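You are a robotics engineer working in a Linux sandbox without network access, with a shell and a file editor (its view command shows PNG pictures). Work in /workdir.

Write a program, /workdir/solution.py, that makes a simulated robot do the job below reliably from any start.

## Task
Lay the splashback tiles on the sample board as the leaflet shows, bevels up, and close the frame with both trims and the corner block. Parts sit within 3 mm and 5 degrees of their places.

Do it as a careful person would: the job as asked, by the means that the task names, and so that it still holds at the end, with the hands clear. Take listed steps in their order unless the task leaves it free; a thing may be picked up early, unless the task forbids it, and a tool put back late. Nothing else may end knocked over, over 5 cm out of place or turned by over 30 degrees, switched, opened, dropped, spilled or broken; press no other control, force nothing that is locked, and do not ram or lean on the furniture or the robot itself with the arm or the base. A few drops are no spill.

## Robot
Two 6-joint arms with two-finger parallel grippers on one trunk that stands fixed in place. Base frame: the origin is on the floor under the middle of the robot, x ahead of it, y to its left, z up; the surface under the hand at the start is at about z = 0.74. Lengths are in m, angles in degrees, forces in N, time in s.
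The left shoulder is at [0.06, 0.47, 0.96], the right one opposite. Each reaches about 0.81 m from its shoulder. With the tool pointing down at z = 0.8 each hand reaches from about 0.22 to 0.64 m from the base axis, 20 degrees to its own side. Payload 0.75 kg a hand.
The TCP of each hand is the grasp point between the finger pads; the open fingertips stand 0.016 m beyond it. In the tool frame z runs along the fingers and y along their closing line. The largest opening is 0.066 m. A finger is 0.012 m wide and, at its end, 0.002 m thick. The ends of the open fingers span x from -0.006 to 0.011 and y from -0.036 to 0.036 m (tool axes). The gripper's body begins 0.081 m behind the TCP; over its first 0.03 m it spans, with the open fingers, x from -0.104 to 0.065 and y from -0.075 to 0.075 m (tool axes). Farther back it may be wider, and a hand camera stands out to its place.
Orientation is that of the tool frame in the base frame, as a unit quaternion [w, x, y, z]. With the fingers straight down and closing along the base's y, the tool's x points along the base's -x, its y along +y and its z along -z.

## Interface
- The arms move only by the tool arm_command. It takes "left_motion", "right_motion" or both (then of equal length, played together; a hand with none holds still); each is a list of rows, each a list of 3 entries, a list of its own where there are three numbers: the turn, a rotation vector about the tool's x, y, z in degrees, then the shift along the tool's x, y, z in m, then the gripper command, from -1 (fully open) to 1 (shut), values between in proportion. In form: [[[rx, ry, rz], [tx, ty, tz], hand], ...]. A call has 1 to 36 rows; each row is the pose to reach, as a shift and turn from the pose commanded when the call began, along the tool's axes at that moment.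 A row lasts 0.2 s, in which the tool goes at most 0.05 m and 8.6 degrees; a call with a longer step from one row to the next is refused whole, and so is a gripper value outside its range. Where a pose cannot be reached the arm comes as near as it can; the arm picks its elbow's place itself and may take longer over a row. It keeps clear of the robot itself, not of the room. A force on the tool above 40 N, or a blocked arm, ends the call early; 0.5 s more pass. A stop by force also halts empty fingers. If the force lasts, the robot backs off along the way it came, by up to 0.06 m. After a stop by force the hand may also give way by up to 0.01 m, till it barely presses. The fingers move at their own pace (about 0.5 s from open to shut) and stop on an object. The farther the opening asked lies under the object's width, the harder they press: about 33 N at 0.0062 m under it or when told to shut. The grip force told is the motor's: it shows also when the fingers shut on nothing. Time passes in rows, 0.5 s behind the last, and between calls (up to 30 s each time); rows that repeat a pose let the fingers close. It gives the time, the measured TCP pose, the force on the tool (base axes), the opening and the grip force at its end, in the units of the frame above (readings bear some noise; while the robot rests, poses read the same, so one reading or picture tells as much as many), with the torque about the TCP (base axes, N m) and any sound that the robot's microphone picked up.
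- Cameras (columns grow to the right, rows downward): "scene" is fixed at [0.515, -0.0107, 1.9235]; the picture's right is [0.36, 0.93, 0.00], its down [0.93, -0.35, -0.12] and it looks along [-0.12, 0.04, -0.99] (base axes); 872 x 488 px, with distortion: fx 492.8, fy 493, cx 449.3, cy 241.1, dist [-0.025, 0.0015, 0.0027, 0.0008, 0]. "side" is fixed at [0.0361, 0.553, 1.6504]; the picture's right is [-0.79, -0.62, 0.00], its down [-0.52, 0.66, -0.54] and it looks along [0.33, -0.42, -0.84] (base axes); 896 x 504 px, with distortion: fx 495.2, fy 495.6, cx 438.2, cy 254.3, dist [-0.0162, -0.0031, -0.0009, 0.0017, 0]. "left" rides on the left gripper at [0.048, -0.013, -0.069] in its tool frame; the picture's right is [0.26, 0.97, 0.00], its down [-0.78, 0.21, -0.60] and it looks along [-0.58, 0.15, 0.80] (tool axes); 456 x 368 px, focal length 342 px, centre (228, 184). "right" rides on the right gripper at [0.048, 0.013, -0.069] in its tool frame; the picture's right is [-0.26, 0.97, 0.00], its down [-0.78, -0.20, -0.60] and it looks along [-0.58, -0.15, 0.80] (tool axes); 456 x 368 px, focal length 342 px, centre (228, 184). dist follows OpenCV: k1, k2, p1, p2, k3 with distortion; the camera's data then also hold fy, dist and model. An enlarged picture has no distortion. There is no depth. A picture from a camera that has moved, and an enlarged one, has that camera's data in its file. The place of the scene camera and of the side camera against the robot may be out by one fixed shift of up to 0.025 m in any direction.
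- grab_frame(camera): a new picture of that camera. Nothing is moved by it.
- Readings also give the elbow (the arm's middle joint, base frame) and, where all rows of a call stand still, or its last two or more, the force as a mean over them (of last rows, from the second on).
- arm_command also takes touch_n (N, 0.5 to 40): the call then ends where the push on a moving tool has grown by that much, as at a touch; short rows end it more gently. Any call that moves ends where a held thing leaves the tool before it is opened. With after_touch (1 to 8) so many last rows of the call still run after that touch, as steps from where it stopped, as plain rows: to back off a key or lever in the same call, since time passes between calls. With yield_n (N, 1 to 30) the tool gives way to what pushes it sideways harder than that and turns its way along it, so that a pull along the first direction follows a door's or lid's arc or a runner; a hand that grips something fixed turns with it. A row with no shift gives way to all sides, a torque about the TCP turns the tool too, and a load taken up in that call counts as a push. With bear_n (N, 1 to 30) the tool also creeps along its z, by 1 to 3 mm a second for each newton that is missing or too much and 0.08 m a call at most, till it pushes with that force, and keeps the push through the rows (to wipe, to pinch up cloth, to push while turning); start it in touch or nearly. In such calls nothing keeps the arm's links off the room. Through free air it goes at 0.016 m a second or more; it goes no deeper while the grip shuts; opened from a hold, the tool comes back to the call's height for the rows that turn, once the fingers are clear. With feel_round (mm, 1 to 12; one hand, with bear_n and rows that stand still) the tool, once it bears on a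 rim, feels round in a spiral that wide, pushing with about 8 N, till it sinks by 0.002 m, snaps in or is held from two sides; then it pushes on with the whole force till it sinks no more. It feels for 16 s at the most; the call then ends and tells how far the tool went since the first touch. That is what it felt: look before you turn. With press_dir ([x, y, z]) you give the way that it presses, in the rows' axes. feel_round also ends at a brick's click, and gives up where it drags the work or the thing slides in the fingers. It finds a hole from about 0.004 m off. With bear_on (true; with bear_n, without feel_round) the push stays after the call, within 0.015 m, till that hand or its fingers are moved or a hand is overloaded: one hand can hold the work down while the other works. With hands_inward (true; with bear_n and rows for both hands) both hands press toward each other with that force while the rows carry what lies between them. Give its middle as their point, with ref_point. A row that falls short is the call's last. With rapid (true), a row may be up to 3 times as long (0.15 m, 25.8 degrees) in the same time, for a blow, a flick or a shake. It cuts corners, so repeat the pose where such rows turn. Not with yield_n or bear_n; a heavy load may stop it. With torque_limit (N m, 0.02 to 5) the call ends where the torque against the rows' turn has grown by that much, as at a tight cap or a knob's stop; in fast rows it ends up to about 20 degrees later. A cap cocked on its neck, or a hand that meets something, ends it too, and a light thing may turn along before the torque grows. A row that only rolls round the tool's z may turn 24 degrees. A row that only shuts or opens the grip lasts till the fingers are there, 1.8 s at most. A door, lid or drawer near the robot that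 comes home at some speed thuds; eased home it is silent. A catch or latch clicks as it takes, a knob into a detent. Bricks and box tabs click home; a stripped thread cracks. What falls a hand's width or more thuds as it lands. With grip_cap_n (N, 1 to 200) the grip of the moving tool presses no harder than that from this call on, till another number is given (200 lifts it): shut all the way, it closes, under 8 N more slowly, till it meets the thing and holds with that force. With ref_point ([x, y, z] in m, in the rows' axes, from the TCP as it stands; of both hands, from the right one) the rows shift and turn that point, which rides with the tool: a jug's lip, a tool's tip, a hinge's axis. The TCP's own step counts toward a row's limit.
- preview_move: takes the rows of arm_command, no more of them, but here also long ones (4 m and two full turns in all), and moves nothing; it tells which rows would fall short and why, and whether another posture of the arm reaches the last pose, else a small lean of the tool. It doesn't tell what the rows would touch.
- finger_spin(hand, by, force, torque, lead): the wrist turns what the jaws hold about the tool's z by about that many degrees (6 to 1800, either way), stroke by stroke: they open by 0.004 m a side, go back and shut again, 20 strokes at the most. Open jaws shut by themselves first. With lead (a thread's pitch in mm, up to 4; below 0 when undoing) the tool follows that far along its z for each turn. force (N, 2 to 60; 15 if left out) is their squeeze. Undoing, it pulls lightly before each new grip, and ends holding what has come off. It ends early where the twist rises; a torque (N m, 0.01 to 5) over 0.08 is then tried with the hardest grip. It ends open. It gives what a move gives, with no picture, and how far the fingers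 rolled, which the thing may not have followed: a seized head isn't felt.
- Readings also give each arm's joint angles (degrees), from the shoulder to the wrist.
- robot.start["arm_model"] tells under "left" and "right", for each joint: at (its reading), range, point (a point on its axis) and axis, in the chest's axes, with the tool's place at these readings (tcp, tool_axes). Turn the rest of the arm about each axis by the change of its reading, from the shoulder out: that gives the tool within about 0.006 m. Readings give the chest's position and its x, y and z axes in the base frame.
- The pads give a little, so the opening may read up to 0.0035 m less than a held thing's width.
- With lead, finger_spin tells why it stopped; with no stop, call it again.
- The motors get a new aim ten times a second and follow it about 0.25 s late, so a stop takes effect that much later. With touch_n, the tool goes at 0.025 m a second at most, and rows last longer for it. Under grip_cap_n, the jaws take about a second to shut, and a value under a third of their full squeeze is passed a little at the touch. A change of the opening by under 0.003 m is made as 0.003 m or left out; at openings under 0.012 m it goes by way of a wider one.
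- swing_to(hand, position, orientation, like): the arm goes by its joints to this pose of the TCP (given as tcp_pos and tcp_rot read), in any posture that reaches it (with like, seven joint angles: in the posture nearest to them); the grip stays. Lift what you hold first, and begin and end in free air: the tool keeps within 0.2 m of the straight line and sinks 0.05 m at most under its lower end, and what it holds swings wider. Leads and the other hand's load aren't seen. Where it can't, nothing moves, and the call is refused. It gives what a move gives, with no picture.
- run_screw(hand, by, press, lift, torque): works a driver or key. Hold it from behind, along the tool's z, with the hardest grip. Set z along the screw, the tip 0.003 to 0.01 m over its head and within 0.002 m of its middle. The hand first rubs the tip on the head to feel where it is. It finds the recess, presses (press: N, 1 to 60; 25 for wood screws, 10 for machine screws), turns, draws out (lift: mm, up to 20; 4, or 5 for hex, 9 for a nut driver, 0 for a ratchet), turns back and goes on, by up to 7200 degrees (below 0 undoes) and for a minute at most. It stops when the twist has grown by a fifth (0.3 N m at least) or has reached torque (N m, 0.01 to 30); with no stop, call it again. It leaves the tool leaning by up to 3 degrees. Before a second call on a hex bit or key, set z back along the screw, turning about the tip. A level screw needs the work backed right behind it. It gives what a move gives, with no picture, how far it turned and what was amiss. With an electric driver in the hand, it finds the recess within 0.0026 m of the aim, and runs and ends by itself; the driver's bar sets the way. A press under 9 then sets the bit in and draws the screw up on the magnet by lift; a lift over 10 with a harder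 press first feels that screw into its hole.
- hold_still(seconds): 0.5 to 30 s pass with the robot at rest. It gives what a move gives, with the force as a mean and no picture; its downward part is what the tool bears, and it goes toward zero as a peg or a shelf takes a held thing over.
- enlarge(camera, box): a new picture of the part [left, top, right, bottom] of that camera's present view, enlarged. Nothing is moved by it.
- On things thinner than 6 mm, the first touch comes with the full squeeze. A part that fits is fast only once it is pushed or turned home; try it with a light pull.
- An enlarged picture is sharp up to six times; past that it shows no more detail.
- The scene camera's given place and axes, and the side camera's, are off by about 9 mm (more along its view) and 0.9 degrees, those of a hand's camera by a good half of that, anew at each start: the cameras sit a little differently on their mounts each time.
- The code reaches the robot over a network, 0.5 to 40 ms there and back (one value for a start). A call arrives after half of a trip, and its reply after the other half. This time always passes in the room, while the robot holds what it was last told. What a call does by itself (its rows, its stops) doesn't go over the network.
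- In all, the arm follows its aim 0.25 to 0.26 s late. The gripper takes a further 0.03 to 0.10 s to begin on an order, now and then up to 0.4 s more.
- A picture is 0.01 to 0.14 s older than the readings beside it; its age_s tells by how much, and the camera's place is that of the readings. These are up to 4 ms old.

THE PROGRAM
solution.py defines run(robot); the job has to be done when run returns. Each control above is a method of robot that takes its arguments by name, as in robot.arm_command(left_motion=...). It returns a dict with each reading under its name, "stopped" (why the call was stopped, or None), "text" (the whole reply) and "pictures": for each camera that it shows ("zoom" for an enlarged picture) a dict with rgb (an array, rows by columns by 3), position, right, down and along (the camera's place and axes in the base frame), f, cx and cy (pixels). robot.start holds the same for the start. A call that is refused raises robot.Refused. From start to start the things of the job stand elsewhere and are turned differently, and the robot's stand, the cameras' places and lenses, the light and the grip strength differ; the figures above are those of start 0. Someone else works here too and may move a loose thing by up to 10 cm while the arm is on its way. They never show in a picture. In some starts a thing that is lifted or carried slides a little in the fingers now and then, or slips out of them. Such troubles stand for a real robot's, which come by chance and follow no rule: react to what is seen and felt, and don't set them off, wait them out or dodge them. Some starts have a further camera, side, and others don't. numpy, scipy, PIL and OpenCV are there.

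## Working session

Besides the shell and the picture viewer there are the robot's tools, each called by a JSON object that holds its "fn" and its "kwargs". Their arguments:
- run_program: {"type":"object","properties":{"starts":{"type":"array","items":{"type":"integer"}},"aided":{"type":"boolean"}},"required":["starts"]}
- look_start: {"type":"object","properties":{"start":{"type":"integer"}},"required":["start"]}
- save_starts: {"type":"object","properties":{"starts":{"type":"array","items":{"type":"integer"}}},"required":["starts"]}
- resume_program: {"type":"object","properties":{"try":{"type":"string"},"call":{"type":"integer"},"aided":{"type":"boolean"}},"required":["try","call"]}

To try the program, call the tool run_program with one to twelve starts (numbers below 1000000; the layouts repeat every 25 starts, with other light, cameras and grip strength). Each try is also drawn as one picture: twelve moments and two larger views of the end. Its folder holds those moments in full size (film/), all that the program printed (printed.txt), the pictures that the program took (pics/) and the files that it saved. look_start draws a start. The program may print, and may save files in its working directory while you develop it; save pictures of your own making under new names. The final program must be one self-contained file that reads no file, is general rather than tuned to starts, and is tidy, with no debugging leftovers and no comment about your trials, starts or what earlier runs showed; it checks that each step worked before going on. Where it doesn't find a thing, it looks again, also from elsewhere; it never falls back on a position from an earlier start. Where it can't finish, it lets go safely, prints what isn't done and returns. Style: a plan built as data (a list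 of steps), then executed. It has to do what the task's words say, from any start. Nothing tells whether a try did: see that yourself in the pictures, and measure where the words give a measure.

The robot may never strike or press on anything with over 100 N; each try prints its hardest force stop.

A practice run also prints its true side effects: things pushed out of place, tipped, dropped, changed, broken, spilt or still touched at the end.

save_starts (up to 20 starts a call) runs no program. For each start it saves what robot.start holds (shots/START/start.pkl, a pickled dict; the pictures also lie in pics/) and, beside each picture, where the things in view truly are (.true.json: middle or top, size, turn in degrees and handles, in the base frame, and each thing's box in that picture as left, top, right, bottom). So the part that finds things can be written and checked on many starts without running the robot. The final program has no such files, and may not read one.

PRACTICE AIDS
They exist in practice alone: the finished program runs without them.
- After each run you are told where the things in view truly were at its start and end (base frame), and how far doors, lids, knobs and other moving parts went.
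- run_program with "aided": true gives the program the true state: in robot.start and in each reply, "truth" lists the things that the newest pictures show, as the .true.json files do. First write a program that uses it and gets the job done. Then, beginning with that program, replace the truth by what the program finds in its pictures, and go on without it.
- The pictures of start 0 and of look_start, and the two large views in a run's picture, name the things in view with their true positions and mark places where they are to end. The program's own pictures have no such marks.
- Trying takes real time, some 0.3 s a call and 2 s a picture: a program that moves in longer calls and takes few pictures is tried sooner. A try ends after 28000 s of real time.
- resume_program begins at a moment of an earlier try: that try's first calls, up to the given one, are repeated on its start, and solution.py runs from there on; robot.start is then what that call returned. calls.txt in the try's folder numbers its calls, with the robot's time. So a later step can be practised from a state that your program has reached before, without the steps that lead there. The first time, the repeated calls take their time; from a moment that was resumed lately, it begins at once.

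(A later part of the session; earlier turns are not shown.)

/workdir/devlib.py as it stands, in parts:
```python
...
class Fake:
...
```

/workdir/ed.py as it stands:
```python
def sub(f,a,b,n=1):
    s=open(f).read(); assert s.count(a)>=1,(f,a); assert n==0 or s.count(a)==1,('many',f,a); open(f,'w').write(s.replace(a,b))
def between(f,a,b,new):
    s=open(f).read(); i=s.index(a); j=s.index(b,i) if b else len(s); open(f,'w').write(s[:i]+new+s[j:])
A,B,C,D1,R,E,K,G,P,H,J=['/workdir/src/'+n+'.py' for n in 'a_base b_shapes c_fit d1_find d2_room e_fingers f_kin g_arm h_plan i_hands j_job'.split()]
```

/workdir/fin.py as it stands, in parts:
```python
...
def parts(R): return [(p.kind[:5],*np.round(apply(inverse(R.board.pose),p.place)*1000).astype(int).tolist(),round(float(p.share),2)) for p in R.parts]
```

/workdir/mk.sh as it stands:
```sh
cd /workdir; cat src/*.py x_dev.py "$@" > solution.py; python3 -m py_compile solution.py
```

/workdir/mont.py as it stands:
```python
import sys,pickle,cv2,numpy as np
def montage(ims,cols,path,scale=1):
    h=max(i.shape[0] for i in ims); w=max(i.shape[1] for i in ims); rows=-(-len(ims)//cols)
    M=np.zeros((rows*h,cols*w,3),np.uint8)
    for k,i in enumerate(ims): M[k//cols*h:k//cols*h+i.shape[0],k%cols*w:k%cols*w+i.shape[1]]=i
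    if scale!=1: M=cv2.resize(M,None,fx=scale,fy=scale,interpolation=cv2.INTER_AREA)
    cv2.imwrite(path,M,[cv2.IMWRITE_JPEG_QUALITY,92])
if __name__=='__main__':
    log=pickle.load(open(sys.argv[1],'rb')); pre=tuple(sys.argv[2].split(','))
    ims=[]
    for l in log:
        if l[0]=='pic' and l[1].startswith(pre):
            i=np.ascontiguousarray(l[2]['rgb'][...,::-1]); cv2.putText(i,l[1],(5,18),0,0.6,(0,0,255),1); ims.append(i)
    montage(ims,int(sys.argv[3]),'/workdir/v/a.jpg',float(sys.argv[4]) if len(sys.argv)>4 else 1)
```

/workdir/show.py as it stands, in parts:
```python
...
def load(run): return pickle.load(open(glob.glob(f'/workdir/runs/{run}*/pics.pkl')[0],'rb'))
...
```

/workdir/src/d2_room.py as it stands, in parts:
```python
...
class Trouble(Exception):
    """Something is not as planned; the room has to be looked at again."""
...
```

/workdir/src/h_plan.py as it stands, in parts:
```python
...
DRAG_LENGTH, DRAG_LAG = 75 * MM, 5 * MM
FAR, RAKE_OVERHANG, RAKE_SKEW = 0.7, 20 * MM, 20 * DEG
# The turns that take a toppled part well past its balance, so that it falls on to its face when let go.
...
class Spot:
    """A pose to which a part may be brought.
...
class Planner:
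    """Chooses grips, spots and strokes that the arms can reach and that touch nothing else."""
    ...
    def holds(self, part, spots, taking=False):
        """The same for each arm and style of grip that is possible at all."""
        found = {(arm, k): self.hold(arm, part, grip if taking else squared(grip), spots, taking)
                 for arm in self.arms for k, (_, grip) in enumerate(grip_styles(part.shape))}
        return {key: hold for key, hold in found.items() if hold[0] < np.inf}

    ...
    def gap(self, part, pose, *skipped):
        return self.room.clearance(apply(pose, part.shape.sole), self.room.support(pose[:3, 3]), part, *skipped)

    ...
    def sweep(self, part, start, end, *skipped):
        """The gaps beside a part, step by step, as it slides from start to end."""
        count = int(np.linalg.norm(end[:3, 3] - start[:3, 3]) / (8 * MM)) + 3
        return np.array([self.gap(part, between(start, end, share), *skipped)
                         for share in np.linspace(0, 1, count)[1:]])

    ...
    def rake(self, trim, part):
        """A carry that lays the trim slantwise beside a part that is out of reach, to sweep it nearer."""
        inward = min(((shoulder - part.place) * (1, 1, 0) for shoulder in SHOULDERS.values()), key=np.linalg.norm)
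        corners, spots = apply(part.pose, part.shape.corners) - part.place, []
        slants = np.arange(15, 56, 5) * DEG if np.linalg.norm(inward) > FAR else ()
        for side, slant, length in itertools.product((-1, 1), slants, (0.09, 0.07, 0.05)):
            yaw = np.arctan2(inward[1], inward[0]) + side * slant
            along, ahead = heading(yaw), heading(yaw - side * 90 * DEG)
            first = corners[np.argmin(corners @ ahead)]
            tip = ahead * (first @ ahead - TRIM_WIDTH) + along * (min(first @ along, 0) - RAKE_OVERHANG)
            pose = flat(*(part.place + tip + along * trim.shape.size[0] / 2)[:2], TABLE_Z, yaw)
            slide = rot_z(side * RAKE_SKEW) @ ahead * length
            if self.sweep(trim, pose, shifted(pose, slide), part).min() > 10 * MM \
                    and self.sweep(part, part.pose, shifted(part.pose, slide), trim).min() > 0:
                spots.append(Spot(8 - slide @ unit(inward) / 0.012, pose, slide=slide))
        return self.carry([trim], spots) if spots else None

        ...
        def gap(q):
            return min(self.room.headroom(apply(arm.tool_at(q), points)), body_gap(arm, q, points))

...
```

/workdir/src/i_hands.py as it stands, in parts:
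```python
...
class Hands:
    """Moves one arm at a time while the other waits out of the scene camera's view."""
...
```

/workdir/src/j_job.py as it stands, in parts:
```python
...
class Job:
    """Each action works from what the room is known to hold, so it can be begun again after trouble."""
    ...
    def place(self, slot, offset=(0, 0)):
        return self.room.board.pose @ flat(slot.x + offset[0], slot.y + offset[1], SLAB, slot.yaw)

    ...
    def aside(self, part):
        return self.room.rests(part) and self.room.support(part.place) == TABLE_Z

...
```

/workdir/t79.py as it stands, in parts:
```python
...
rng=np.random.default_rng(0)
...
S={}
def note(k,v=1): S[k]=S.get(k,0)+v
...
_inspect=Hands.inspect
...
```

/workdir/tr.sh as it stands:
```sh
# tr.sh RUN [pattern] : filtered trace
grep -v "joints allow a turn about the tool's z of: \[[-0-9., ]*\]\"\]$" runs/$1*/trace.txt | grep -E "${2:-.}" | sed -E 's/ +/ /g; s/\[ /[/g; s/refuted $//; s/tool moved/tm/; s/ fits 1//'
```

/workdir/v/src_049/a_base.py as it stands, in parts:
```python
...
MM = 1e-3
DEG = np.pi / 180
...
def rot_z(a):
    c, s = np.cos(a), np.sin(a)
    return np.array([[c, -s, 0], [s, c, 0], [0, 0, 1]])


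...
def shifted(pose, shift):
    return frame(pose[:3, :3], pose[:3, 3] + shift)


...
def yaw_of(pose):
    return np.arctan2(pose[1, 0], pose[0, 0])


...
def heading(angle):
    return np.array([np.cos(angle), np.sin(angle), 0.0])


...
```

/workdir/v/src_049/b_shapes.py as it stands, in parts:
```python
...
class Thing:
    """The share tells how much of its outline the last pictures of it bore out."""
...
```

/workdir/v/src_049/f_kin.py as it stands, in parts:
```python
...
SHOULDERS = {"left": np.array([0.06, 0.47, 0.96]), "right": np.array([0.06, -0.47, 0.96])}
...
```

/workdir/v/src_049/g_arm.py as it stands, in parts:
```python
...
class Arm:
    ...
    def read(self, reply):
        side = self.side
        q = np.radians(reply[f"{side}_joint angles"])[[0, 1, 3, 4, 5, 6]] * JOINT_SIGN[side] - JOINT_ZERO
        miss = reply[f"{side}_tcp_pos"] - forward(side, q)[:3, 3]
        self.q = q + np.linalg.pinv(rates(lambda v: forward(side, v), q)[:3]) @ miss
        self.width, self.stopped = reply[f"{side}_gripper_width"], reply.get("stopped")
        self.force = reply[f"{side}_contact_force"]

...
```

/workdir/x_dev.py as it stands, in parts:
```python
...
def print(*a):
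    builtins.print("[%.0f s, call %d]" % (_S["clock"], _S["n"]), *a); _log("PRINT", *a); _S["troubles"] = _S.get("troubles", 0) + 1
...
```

{"fn": "resume_program", "kwargs": {"try": "049_start221", "call": 676}}

```text
start 221: the program ran to its end; ended at 1896 s after 554 calls; force stops 0; side effects: none; picture: runs/051_start221/film.png
truly, at the start (base frame, m): black tile middle [0.385, 0.407, 0.745], turned 91.0 degrees; black tile middle [0.479, 0.237, 0.745], turned -94.0 degrees; black tile middle [0.396, -0.294, 0.745], turned 137.0 degrees; grey half tile middle [0.497, -0.231, 0.745], turned -71.0 degrees; grey tile middle [0.383, 0.254, 0.745], turned 87.0 degrees; grey tile middle [0.726, 0.513, 0.745], turned -177.0 degrees; grey half tile middle [0.523, -0.355, 0.745], turned 147.0 degrees; black tile middle [0.724, 0.236, 0.745], turned -111.0 degrees; green tile middle [0.4, -0.465, 0.745], turned 130.0 degrees; black tile middle [0.597, 0.45, 0.745], turned -119.0 degrees; grey half tile middle [0.554, -0.441, 0.745], turned 25.0 degrees; grey tile middle [0.477, 0.431, 0.745], turned -47.0 degrees; grey tile middle [0.607, 0.28, 0.745], turned -87.0 degrees; grey half tile middle [0.612, -0.255, 0.745], turned 136.0 degrees; short oak trim middle [0.772, -0.357, 0.747], turned 9.0 degrees; long oak trim middle [0.378, -0.02, 0.747], turned -89.0 degrees
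truly, at the end (base frame, m): black tile middle [0.542, 0.099, 0.757], turned 90.0 degrees; black tile middle [0.64, -0.098, 0.757], turned -90.0 degrees; black tile middle [0.64, 0.001, 0.757], turned 90.0 degrees; grey half tile middle [0.491, 0.124, 0.757], turned 0.0 degrees; grey tile middle [0.591, -0.049, 0.757], turned -90.0 degrees; grey tile middle [0.492, -0.049, 0.757], turned 90.0 degrees; grey half tile middle [0.492, -0.122, 0.757], turned 90.0 degrees; black tile middle [0.542, -0.099, 0.757], turned 90.0 degrees; green tile middle [0.542, 0.0, 0.757], turned 90.0 degrees; black tile middle [0.64, 0.099, 0.757], turned 90.0 degrees; grey half tile middle [0.591, -0.123, 0.757], turned 90.0 degrees; grey tile middle [0.493, 0.05, 0.757], turned -90.0 degrees; grey tile middle [0.591, 0.051, 0.757], turned -90.0 degrees; grey half tile middle [0.591, 0.124, 0.757], turned 90.0 degrees; short oak trim middle [0.565, -0.157, 0.759], turned 0.0 degrees; long oak trim middle [0.458, 0.0, 0.759], turned -90.0 degrees
[1896 s, call 553] All tiles are laid and the frame is closed.
cpu 90 s
```

```bash
cd /workdir && bash tr.sh 051_start221 | grep -A48 "row 3, place 3" | grep -vE 'settle|set_fingers' | sed -E 's/laid: .*//' | cut -c1-230; python3 - <<'E'
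from devlib import *
for f in sorted(glob.glob('runs/051_start221/state*.pkl'))[:6]:
    th=[Thing(*t) for t in pickle.load(open(f,'rb'))[3]]
    print(f[-8:-4],[(p.kind,(p.place[:2]*1e3).round().tolist(),round(np.degrees(yaw_of(p.pose)))) for p in th if p.kind=='long trim' or p.kind=='black tile' and p.place[1]>0.15])
E
```

```text
1116.4 38 DO ('lay', ['the black tile in row 3, place 3'])
1116.4 38 CARRY left long trim [374.8 -27.2 740. ] cost 4.4 tilt 30 off 0 spots 12
1128.8 40 look#27 True share 0.96 of 340 tm [-1. -0.4 0.2] [0.1 0. -0. ] long trim [142. 11.] [144. 11.] vs guess [0.4 -0.3 -0. -0. 0. -0. ] b(-286.1 -169.6 -0.0 | 0.0 0.0 -88.8) slot[-79.1 -20.7 -11.6] max 82.3 
1128.8 40 TAKE 
1130.4 42 look#28 True share 0.89 of 190 tm [0.6 0.5 -0.1] [-0. -0. 0.] long trim [107. 11.] [116. 11.] vs guess [-0.5 -0.5 -0. -0. 0. -0.1] b(-286.7 -170.0 -0.0 | 0.0 0.0 -88.9) slot[-79.7 -21.1 -11.6] max 82.6 
1131.8 43 glide: miss [0.3 -0.6 0.4] rot [0.2 -0.1 0.1] F [-3.6 6.5 2.8]
1131.8 43 descend: miss [0.3 -0.6 0.4] rot [0.2 -0.1 0.1] F [-3.6 6.5 2.8]
1133.0 44 take: width 15.0 miss [0.5 -1.3 0.6] rot [0. -0.3 -0.2] F [-4.7 6.2 3. ]
1133.0 44 PUT 
1138.9 45 follow: b(14.5 54.7 44.5 | -0.5 -0.5 -0.2) F [-2.3 0.1 1.1]
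1138.9 46 look#29 True share 0.77 of 82 tm [1.1 0. 0.1] [-0. -0.1 -0. ] long trim [53. 0.] [56. 0.] vs guess [0.9 0.1 1. -0. -0.2 0. ] b(15.4 54.9 45.4 | -0.5 -0.7 -0.1) 
1140.3 47 follow: b(10.4 57.6 11.0 | 0.0 0.6 -0.1) F [0. 0.6 2.1]
1140.3 47 glide: miss [-2.2 0.9 -4.5] rot [0. 0.6 0.1] F [0. 0.6 2.1]
1143.6 51 follow: b(13.4 56.4 -0.2 | -0.3 -0.0 -0.3) F [-11.1 7.4 5.2]
1143.6 51 glide: miss [1.3 0.1 1.8] rot [0. 0.1 0.1] F [-11.1 7.4 5.2]
1143.6 51 set_down: True
1147.4 52 follow: b(-17.7 137.9 1.0 | -0.2 0.0 -0.7) F [10.6 -4.5 -4.8]
1147.4 52 glide: miss [-0.6 -3.2 1.1] rot [0.1 0.1 -0.4] F [10.6 -4.5 -4.8]
1148.7 53 follow: b(-14.7 128.9 18.0 | -0.2 0.1 -0.6) F [-0.9 0.7 -5. ]
1148.7 53 glide: miss [-0. -0.5 1.6] rot [0. 0.1 0.1] F [-0.9 0.7 -5. ]
1153.3 54 follow: b(-174.0 67.1 39.4 | -0.2 -0.0 30.0) F [6.8 -5.2 -5.1]
1155.5 55 follow: b(-173.9 67.0 0.2 | 0.0 -0.0 30.1) F [-4.6 4.4 2.6]
1155.5 55 glide: miss [0.1 -0.1 0.2] rot [0.2 0.1 0.1] F [-4.6 4.4 2.6]
1163.2 60 survey: pics to #30; 17 parts, missing []; 
1163.2 69 survey: pics to #39; 17 parts, missing []; 
1163.2 69 CARRY left long trim [486.9 209.9 740. ] cost 3.6 tilt 30 off 0 spots 12
1175.3 71 look#40 True share 0.96 of 289 tm [-1.6 0.6 -0.3] [0. -0. 0.] long trim [144. 11.] [146. 11.] vs guess [-0.4 -0.3 -0. -0. 0. -0.1] b(-175.1 67.6 -0.0 | 0.0 -0.0 29.3) 
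1175.3 71 TAKE 
1176.8 73 look#41 True share 0.84 of 223 tm [0. 0.2 -0.1] [-0. 0. 0.] long trim [114. 11.] [117. 11.] vs guess [0.1 0.2 -0. -0. -0. -0. ] b(-175.0 67.8 -0.0 | 0.0 -0.0 29.3) 
1178.2 74 glide: miss [0.9 -0.4 0.1] rot [0.2 0.1 0. ] F [-4. 3.2 2.8]
1178.2 74 descend: miss [0.9 -0.4 0.1] rot [0.2 0.1 0. ] F [-4. 3.2 2.8]
1179.3 75 take: width 15.0 miss [1.7 -2. -0.2] rot [-0.3 -0.1 -0. ] F [-3.5 2.2 2.7]
1179.3 75 PUT 
1183.7 76 follow: b(21.6 95.9 37.8 | -0.2 0.4 14.9) F [-13.4 6.6 1. ]
1183.7 77 look#42 True share 0.91 of 70 tm [0.2 -0.7 -0.3] [-0. 0.1 0. ] long trim [53. 0.] [57. 0.] vs guess [0.2 -0.6 -0.3 0.2 -0.5 0.1] b(21.8 95.4 37.6 | -0.1 -0.1 15.0) 
1184.9 78 follow: b(23.5 96.2 15.4 | -0.1 0.0 15.0) F [-9.5 4.6 1.1]
1184.9 78 glide: miss [0.4 -0.4 -0.1] rot [-0.1 0. 0.1] F [-9.5 4.6 1.1]
1186.2 79 follow: b(24.0 96.4 -0.9 | -0.0 -0.1 15.2) F [-9.9 4.2 3.2]
1186.2 79 glide: miss [0.6 0.2 1.1] rot [0.1 -0.1 0.2] F [-9.9 4.2 3.2]
1186.2 79 set_down: True
1190.1 80 follow: b(-26.8 168.1 -0.3 | -0.0 -0.0 14.7) F [10.1 -5.2 -3.6]
1190.1 80 glide: miss [0.6 -2.2 0.6] rot [-0. 0.1 -0.4] F [10.1 -5.2 -3.6]
0020 [('long trim', [375.0, -27.0], 91), ('black tile', [798.0, 269.0], 68)]
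0029 [('long trim', [375.0, -27.0], 91), ('black tile', [798.0, 269.0], 68)]
0038 [('long trim', [375.0, -27.0], 91), ('black tile', [798.0, 269.0], 68)]
0060 [('long trim', [487.0, 210.0], 29), ('black tile', [798.0, 269.0], 68)]
0069 [('long trim', [487.0, 210.0], 29), ('black tile', [791.0, 339.0], 66)]
0088 [('long trim', [487.0, 211.0], 29), ('black tile', [791.0, 339.0], 66)]
```

View /workdir/runs/051_start221/film.png

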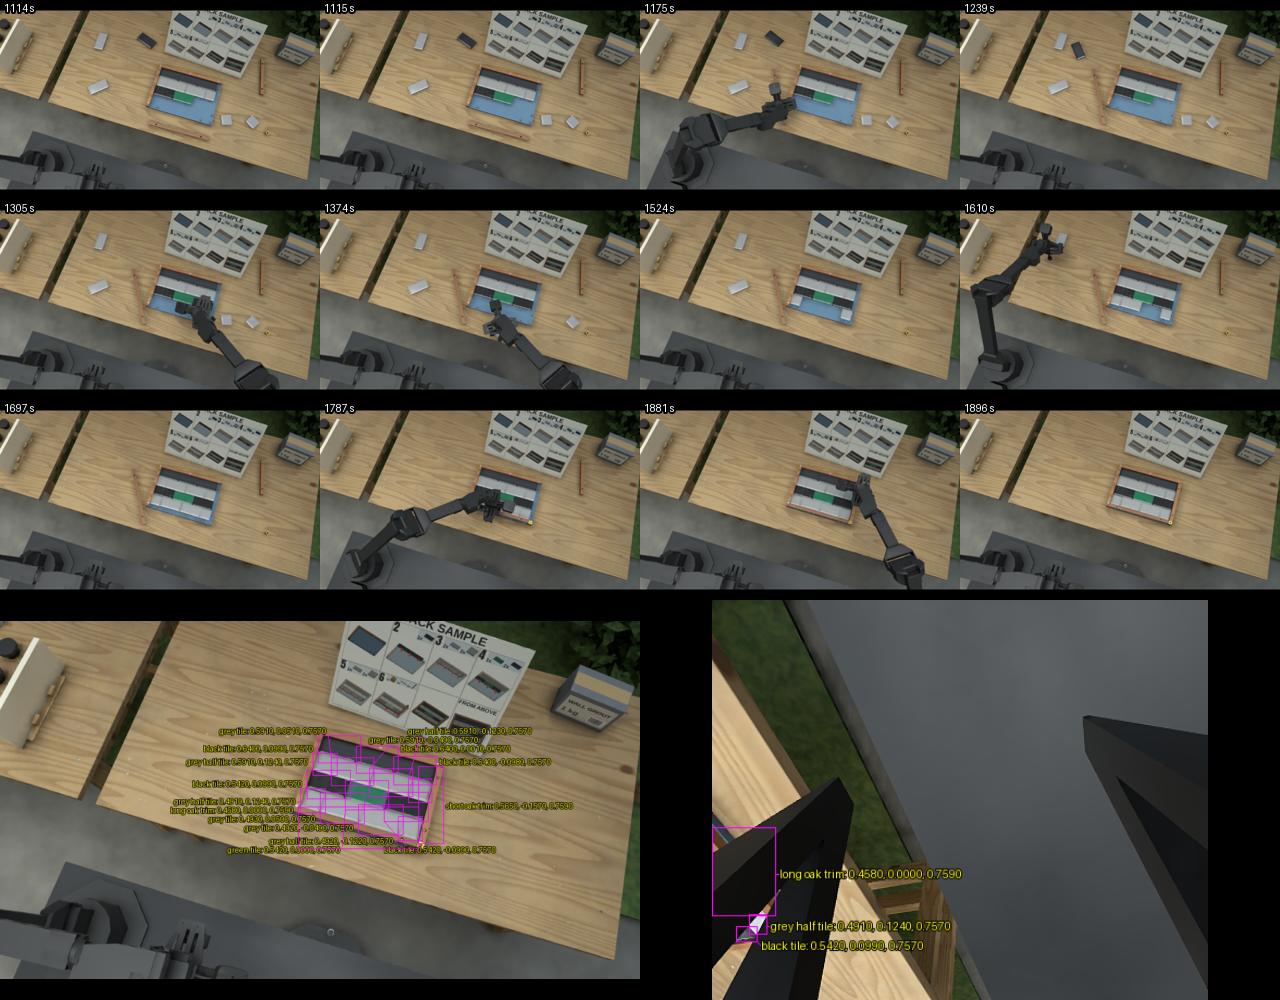

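```bash
cd /workdir && python3 - <<'E'
from ed import *
sub(P,"FAR, RAKE_OVERHANG, RAKE_SKEW = 0.7, 20 * MM, 20 * DEG","FAR, RAKE_OVERHANG, RAKE_SKEW = 0.7, 25 * MM, 10 * DEG")
E
sed -n 120,160p t79.py
```

```text
            if not J.room.rests(part) and part.pose[2,2]>0.9: break
        if part.pose[2,2]>0.9 and apply(part.pose,part.shape.corners)[:,0].min()>J.room.front-0.01 and not any(clashes(part,o) for o in J.room.things if o is not part):
            note('slips'); note('askew',int(not J.room.rests(part))); arm.load=None
            if V: print('   slip',part.kind,part.place/MM,tiltof(-part.pose))
            raise Trouble('sim slip')
        part.pose=old
    _put(self,arm,spots)
Hands.put=put
for seed in [int(a) for a in sys.argv[1+V:]]:
    s=seed%25; rng=np.random.default_rng(seed); SLIP=0.15*(rng.random()<0.4)
    S.clear(); J=Job(Fake(s)); leaf,th=pickle.load(open(f'v/room{s}.pkl','rb')); th=[Thing(*t) for t in th]
    if s==16: th[-1].pose=flat(0.4,-0.55,TABLE_Z)
    sh=np.r_[rng.uniform(-22,22,2),0]*MM; snap=np.r_[np.round((th[0].place[:2]-(0.0145,0.0))/0.05)*0.05+(0.0145,-0.0015),0]-th[0].place*(1,1,0)
    for t in th: t.pose=shifted(t.pose,sh+snap)
    leaf=shifted(leaf,sh+snap)
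    for a in J.hands.arms: a.errors[:6]=rng.normal(0,[0.8,0.4,0.4,1.8,1.8,1.8])*DEG; a.errors[6:9]=sh+np.r_[rng.normal(0,3,2),0]*MM
    R=J.room; R.leaflet,R.board,R.parts=leaf,th[0],th[1:]; R.clutter=[Prism(apply(R.board.pose@flat(0.265,-0.635,0,-8*DEG),np.c_[rectangle(0,0,0.09,0.135),np.zeros(4)])[:,:2],0,0.9,'neutral')]; R.front=min(apply(t.pose,t.shape.corners)[:,0].min() for t in th)
    t0=time.time(); ok=all(J.do(st) for st in PLAN); J.let_go()
    for k in ('surveys','rows','box','looks','views'): S.pop(k,0)
    print(seed,'OK' if ok and not J.unfinished(SLOTS) else 'FAIL','t %.0f'%(time.time()-t0),str(S).replace("'","")[:330],flush=True)
    if not ok: pickle.dump((R.camera,R.leaflet,R.front,[(t.kind,t.pose,t.toppled) for t in R.things],[(a.mount,a.errors,a.doubt,a.edges,a.calibrated) for a in J.hands.arms],R.clutter),open(f'v/fail{seed}.pkl','wb'))
    if ok and J.unfinished(SLOTS):
        print('UNFIN',[(k,[ (J.misfit(p,J.place(sl)).mean(0)/MM).round(1) for p in R.parts if J.fills(p,sl,9*MM)]) for k,sl in enumerate(SLOTS)])
        pickle.dump((R.camera,R.leaflet,R.front,[(t.kind,t.pose,t.toppled) for t in R.things],[(a.mount,a.errors,a.doubt,a.edges,a.calibrated) for a in J.hands.arms],R.clutter),open(f'v/fail{seed}.pkl','wb'))
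```

```bash
cd /workdir && python3 - <<'E'
s=open('t79.py').read()
head,loop=s.split('for seed in [int(a)')
extra='''
Hands.put=_put
def inspect(self,arm,part,rot):
    R=J.room; r=lambda p:min(np.hypot(*(p-s)[:2]) for s in SHOULDERS.values())
    if J.aside(part) and r(part.place)>0.66 and not S.get('moved') and rng.random()<0.6:
        for _ in range(200):
            pose=shifted(part.pose,heading(rng.uniform(0,7))*rng.uniform(0.06,0.1))
            if r(pose[:3,3])>0.745 and J.planner.gap(part,pose)>8*MM and pose[0,3]<0.88:
                part.pose=pose; S['moved']=(part.kind,(pose[:2,3]*1e3).round().tolist(),round(r(pose[:3,3])*1e3)); S['p']=part; raise Trouble('sim moved')
    _inspect(self,arm,part,rot)
Hands.inspect=inspect
_rake=Hands.rake
def rake(self,arm,slide):
    note('rake'); n=arm.load.pose[:3,1]; n=n*np.sign(n@slide); p=J.far; p.pose=shifted(p.pose,n*(n@slide-8*MM)); _rake(self,arm,slide)
Hands.rake=rake
_prake=Planner.rake
def prake(self,trim,part): J.far=part; return _prake(self,trim,part)
Planner.rake=prake
'''
loop=loop.replace("('surveys','rows','box','looks','views')","('surveys','rows','box','looks','views','p','calls','carry','push','pushcost','maxcost')").replace("[:330]","[:230]")
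open('t104.py','w').write(head+extra+'for seed in [int(a)'+loop)
E
(timeout 570 python3 t104.py $(seq 0 12) > v/o104a.txt 2>&1 &) ; timeout 570 python3 t104.py $(seq 13 24) > v/o104b.txt 2>&1; cat v/o104a.txt v/o104b.txt | cut -c1-250
```

```text
0 OK t 29 {head: 8, relay: 2}
1 OK t 52 {head: 16, relay: 2, moved: (black tile, [815.0, 301.0], 774), rake: 1, drag: 1}
2 OK t 57 {head: 4, relay: 5, moved: (black tile, [825.0, 333.0], 777), rake: 1, over: [(1, np.float64(1.8))], drag: 3}
3 OK t 53 {head: 24, relay: 4, drag: 1}
4 OK t 28 {head: 12, relay: 4}
5 OK t 22 {head: 5, relay: 1}
6 FAIL t 60 {head: 37, relay: 2, moved: (black tile, [809.0, 304.0], 767), drag: 2, rake: 1, troubles: [no black tile can be reached., no black tile can be reached., no black tile can be reached., no black tile can be reached., no black tile 
7 OK t 53 {head: 21, moved: (black tile, [809.0, 475.0], 749), relay: 2, drag: 3}
8 OK t 55 {head: 15, relay: 2, moved: (grey tile, [814.0, 363.0], 762), over: [(1, np.float64(1.9))], drag: 2}
13 OK t 36 {head: 8, relay: 2, moved: (half tile, [742.0, -156.0], 751), drag: 1}
14 OK t 25 {head: 22, relay: 1}
15 OK t 58 {head: 6, relay: 2, moved: (black tile, [791.0, 318.0], 747), over: [(1, np.float64(1.9))], drag: 2}
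16 OK t 55 {head: 2, relay: 5, moved: (black tile, [772.0, 218.0], 755), drag: 3, rake: 1}
17 OK t 22 {head: 11, relay: 1}
18 OK t 29 {head: 17, moved: (black tile, [790.0, 297.0], 750), drag: 1, relay: 1}
19 OK t 43 {head: 1, relay: 2, moved: (black tile, [800.0, 282.0], 763), rake: 1, drag: 2}
20 OK t 26 {head: 4, relay: 2}
21 OK t 60 {head: 24, relay: 4, drag: 3, moved: (short trim, [855.0, -339.0], 805)}
22 OK t 26 {head: 24, relay: 2, drag: 1}
23 OK t 21 {head: 6, relay: 1}
24 OK t 26 {head: 19, relay: 1, drag: 1}
```

```bash
cd /workdir && sleep 120; tail -4 v/o104a.txt | cut -c1-250; cat > t105.py <<'E'
from devlib import *
import sys
seed=int(sys.argv[1]); J=Job(Fake(seed)); R=J.room; P=J.planner
R.camera,R.leaflet,R.front,th,arms,R.clutter=pickle.load(open(f'v/fail{seed}.pkl','rb')); th=[Thing(*t) for t in th]; R.board,R.parts=th[0],th[1:]
for a,s in zip(J.hands.arms,arms): a.mount,a.errors,a.doubt,a.edges,a.calibrated=s; a.busy=False
print('board',R.board.place/MM,'leaflet',R.leaflet[:3,3]/MM,[a.errors[6:9]/MM for a in J.hands.arms])
for p in R.parts:
    if J.aside(p): print(p.kind,(p.place[:2]/MM).round(),round(np.degrees(yaw_of(p.pose))),round(min(np.hypot(*(p.place-s)[:2]) for s in SHOULDERS.values())/MM))
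t=max((p for p in R.parts if p.kind==sys.argv[2]),key=lambda p:p.place[0]); trim=[p for p in R.parts if p.kind=='long trim'][0]
oc=P.carry
def carry(parts,spots): print('spots',len(spots),[len(P.holds(parts[0],[s])) for s in spots]); return oc(parts,spots)
P.carry=carry
os_=P.sweep
def sw(part,a,b,*k):
    r=os_(part,a,b,*k); print('  ',part.kind,(a[:2,3]/MM).round(),(b-a)[:2,3].round(3),round(r.min()/MM,1)); return r
P.sweep=sw
print(P.rake(trim,t))
E
python3 t105.py 6 "black tile" | cut -c1-150 | head -90
```

```text
8 OK t 55 {head: 15, relay: 2, moved: (grey tile, [814.0, 363.0], 762), over: [(1, np.float64(1.9))], drag: 2}
9 OK t 42 {head: 23, relay: 4, moved: (short trim, [816.0, -341.0], 767)}
10 OK t 56 {head: 8, relay: 3, moved: (black tile, [827.0, 500.0], 768), drag: 4, rake: 1, over: [(1, np.float64(1.3))]}
11 OK t 33 {head: 3, relay: 2, moved: (half tile, [803.0, -326.0], 757), rake: 1, drag: 1}
board [657.6  142.74 740.  ] leaflet [714.93   2.67 740.  ] [array([-5.24, -5.22,  0.  ]), array([-1.5 , -5.84,  0.  ])]
black tile [781. 273.] 61 747
grey tile [494. 525.] 41 437
grey tile [398. 277.] -2 389
half tile [ 479. -426.] 9 422
half tile [ 468. -254.] -2 462
long trim [ 413. -150.] -90 476
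short trim [ 767. -341.] 154 718
corner block [ 584. -475.] 42 524
   long trim [728. 380.] [-0.06 -0.07] 12.3
   black tile [781. 273.] [-0.06 -0.07] -31.6
   long trim [728. 380.] [-0.04 -0.05] 27.8
   black tile [781. 273.] [-0.04 -0.05] -31.9
   long trim [728. 380.] [-0.03 -0.04] 43.3
   black tile [781. 273.] [-0.03 -0.04] -31.4
   long trim [735. 388.] [-0.06 -0.06] 15.4
   black tile [781. 273.] [-0.06 -0.06] -29.2
   long trim [735. 388.] [-0.05 -0.05] 29.7
   black tile [781. 273.] [-0.05 -0.05] -29.5
   long trim [735. 388.] [-0.04 -0.04] 44.0
   black tile [781. 273.] [-0.04 -0.04] -28.9
   long trim [743. 396.] [-0.07 -0.06] 18.9
   black tile [781. 273.] [-0.07 -0.06] -26.5
   long trim [743. 396.] [-0.05 -0.04] 32.0
   black tile [781. 273.] [-0.05 -0.04] -26.8
   long trim [743. 396.] [-0.04 -0.03] 45.0
   black tile [781. 273.] [-0.04 -0.03] -26.6
   long trim [751. 403.] [-0.07 -0.05] 23.0
   black tile [781. 273.] [-0.07 -0.05] -23.7
   long trim [751. 403.] [-0.06 -0.04] 34.7
   black tile [781. 273.] [-0.06 -0.04] -24.0
   long trim [751. 403.] [-0.04 -0.03] 46.3
   black tile [781. 273.] [-0.04 -0.03] -24.6
   long trim [760. 409.] [-0.08 -0.04] 27.6
   black tile [781. 273.] [-0.08 -0.04] -20.7
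   long trim [760. 409.] [-0.06 -0.04] 37.8
   black tile [781. 273.] [-0.06 -0.04] -20.9
   long trim [760. 409.] [-0.04 -0.03] 48.0
   black tile [781. 273.] [-0.04 -0.03] -21.8
   long trim [769. 414.] [-0.08 -0.04] 32.6
   black tile [781. 273.] [-0.08 -0.04] -17.5
   long trim [769. 414.] [-0.06 -0.03] 41.3
   black tile [781. 273.] [-0.06 -0.03] -17.7
   long trim [769. 414.] [-0.04 -0.02] 49.9
   black tile [781. 273.] [-0.04 -0.02] -18.4
   long trim [781. 415.] [-0.09 -0.03] 34.4
   black tile [781. 273.] [-0.09 -0.03] -16.1
   long trim [781. 415.] [-0.07 -0.02] 41.5
   black tile [781. 273.] [-0.07 -0.02] -15.7
   long trim [781. 415.] [-0.05 -0.02] 48.6
   black tile [781. 273.] [-0.05 -0.02] -14.9
   long trim [793. 415.] [-0.09 -0.02] 35.8
   black tile [781. 273.] [-0.09 -0.02] -12.6
   long trim [793. 415.] [-0.07 -0.02] 41.2
   black tile [781. 273.] [-0.07 -0.02] -12.7
   long trim [793. 415.] [-0.05 -0.01] 46.6
   black tile [781. 273.] [-0.05 -0.01] -13.0
   long trim [804. 413.] [-0.09 -0.01] 37.2
   black tile [781. 273.] [-0.09 -0.01] -8.4
   long trim [804. 413.] [-0.07 -0.01] 40.9
   black tile [781. 273.] [-0.07 -0.01] -8.5
   long trim [804. 413.] [-0.05 -0.01] 44.6
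   black tile [781. 273.] [-0.05 -0.01] -8.7
   long trim [657. 203.] [-0.01  0.09] -17.1
   long trim [657. 203.] [-0.01  0.07] -17.1
   long trim [657. 203.] [-0.01  0.05] -17.8
   long trim [664. 193.] [-0.02  0.09] -20.5
   long trim [664. 193.] [-0.02  0.07] -20.4
   long trim [664. 193.] [-0.01  0.05] -21.2
   long trim [671. 184.] [-0.03  0.09] -23.6
   long trim [671. 184.] [-0.02  0.07] -23.5
   long trim [671. 184.] [-0.02  0.05] -24.2
   long trim [679. 176.] [-0.04  0.08] -26.4
   long trim [679. 176.] [-0.03  0.06] -26.4
   long trim [679. 176.] [-0.02  0.04] -27.0
   long trim [687. 169.] [-0.04  0.08] -29.0
   long trim [687. 169.] [-0.04  0.06] -28.9
   long trim [687. 169.] [-0.03  0.04] -29.5
   long trim [696. 163.] [-0.05  0.07] -31.2
   long trim [696. 163.] [-0.04  0.06] -31.2
   long trim [696. 163.] [-0.03  0.04] -31.8
   long trim [705. 158.] [-0.06  0.07] -33.3
   long trim [705. 158.] [-0.04  0.05] -33.3
   long trim [705. 158.] [-0.03  0.04] -33.8
   long trim [713. 154.] [-0.06  0.06] -35.2
   long trim [713. 154.] [-0.05  0.05] -35.2
   long trim [713. 154.] [-0.04  0.04] -35.7
   long trim [722. 151.] [-0.07  0.06] -37.7
   long trim [722. 151.] [-0.05  0.04] -37.6
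   long trim [722. 151.] [-0.04  0.03] -38.2
```

```bash
cd /workdir && python3 - <<'E'
from ed import *
sub(P,"FAR, RAKE_OVERHANG, RAKE_SKEW = 0.7, 25 * MM, 10 * DEG","FAR, RAKE_OVERHANG = 0.7, 25 * MM")
between(P,"            slide = rot_z(side * RAKE_SKEW)","        return self.carry([trim], spots) if spots else None",'''            slide = ahead * length
            if self.sweep(trim, pose, shifted(pose, slide), part).min() > 10 * MM \\
                    and self.sweep(part, part.pose, shifted(part.pose, slide), trim).min() > 0:
                spots.append(Spot(8 - length * np.sin(slant) / 0.01, pose, slide=slide))
''')
E
sed -n '/def rake/,/def lookout/p' src/h_plan.py; (timeout 570 python3 t104.py 6 31 56 1 2 10 11 16 19 > v/o104a.txt 2>&1 &) ; timeout 570 python3 t104.py 26 27 32 33 35 36 40 41 43 44 46 > v/o104b.txt 2>&1; cat v/o104a.txt v/o104b.txt | cut -c1-200
```

```text
    def rake(self, trim, part):
        """A carry that lays the trim slantwise beside a part that is out of reach, to sweep it nearer."""
        inward = min(((shoulder - part.place) * (1, 1, 0) for shoulder in SHOULDERS.values()), key=np.linalg.norm)
        corners, spots = apply(part.pose, part.shape.corners) - part.place, []
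        slants = np.arange(15, 56, 5) * DEG if np.linalg.norm(inward) > FAR else ()
        for side, slant, length in itertools.product((-1, 1), slants, (0.09, 0.07, 0.05)):
            yaw = np.arctan2(inward[1], inward[0]) + side * slant
            along, ahead = heading(yaw), heading(yaw - side * 90 * DEG)
            first = corners[np.argmin(corners @ ahead)]
            tip = ahead * (first @ ahead - TRIM_WIDTH) + along * (min(first @ along, 0) - RAKE_OVERHANG)
            pose = flat(*(part.place + tip + along * trim.shape.size[0] / 2)[:2], TABLE_Z, yaw)
            slide = ahead * length
            if self.sweep(trim, pose, shifted(pose, slide), part).min() > 10 * MM \
                    and self.sweep(part, part.pose, shifted(part.pose, slide), trim).min() > 0:
                spots.append(Spot(8 - length * np.sin(slant) / 0.01, pose, slide=slide))
        return self.carry([trim], spots) if spots else None

    def lookout(self, arm, rotation, point, distance=0.075):
6 FAIL t 66 {head: 48, relay: 2, moved: (black tile, [809.0, 304.0], 767), drag: 2, troubles: [no black tile can be reached., no black tile can be reached., no black tile can be reached., no black til
31 FAIL t 76 {head: 44, relay: 4, drag: 3, moved: (short trim, [849.0, -332.0], 801), troubles: [no short trim can be reached., no short trim can be reached., no short trim can be reached., no short t
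56 FAIL t 82 {head: 46, relay: 3, drag: 3, moved: (short trim, [818.0, -294.0], 778), troubles: [no short trim can be reached., no short trim can be reached., no short trim can be reached., no short t
1 OK t 48 {head: 17, relay: 2, moved: (black tile, [815.0, 301.0], 774), rake: 1, drag: 1}
2 OK t 56 {head: 4, relay: 5, moved: (black tile, [825.0, 333.0], 777), rake: 1, over: [(1, np.float64(1.7))], drag: 3}
10 OK t 59 {head: 8, relay: 3, moved: (black tile, [827.0, 500.0], 768), drag: 4, rake: 1, over: [(1, np.float64(1.2))]}
11 FAIL t 59 {head: 4, relay: 2, moved: (half tile, [803.0, -326.0], 757), troubles: [no half tile can be reached., no half tile can be reached., no half tile can be reached., no half tile can be reac
16 OK t 53 {head: 2, relay: 5, moved: (black tile, [772.0, 218.0], 755), drag: 3, rake: 1}
26 OK t 41 {head: 17, relay: 2, moved: (black tile, [785.0, 267.0], 753), rake: 1, drag: 2}
27 OK t 46 {head: 4, relay: 5, moved: (black tile, [805.0, 313.0], 761), rake: 1, drag: 2}
32 OK t 61 {head: 13, moved: (black tile, [860.0, 389.0], 804), relay: 2, drag: 3, rake: 2}
33 OK t 60 {head: 6, relay: 2, moved: (grey tile, [804.0, 365.0], 751), rake: 1, drag: 2}
35 OK t 54 {head: 17, relay: 4, drag: 3, moved: (black tile, [815.0, 330.0], 768), rake: 2}
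36 OK t 42 {head: 1, relay: 2, moved: (half tile, [807.0, -346.0], 757), rake: 1, over: [(1, np.float64(1.2))], drag: 1}
40 OK t 46 {head: 13, relay: 2, drag: 1}
41 OK t 39 {head: 1, relay: 5, drag: 2}
43 OK t 22 {head: 4, relay: 1}
44 OK t 43 {head: 12, relay: 2, moved: (black tile, [810.0, 406.0], 752), rake: 1, drag: 2}
46 OK t 63 {head: 22, relay: 3, drag: 2, moved: (short trim, [812.0, -351.0], 761)}
```

```bash
cd /workdir && rm -rf v/src_052 && cp -r src v/src_052 && awk 'length>120{print FILENAME": "FNR}' src/*.py; bash mk.sh
```

```text
(no output)
```

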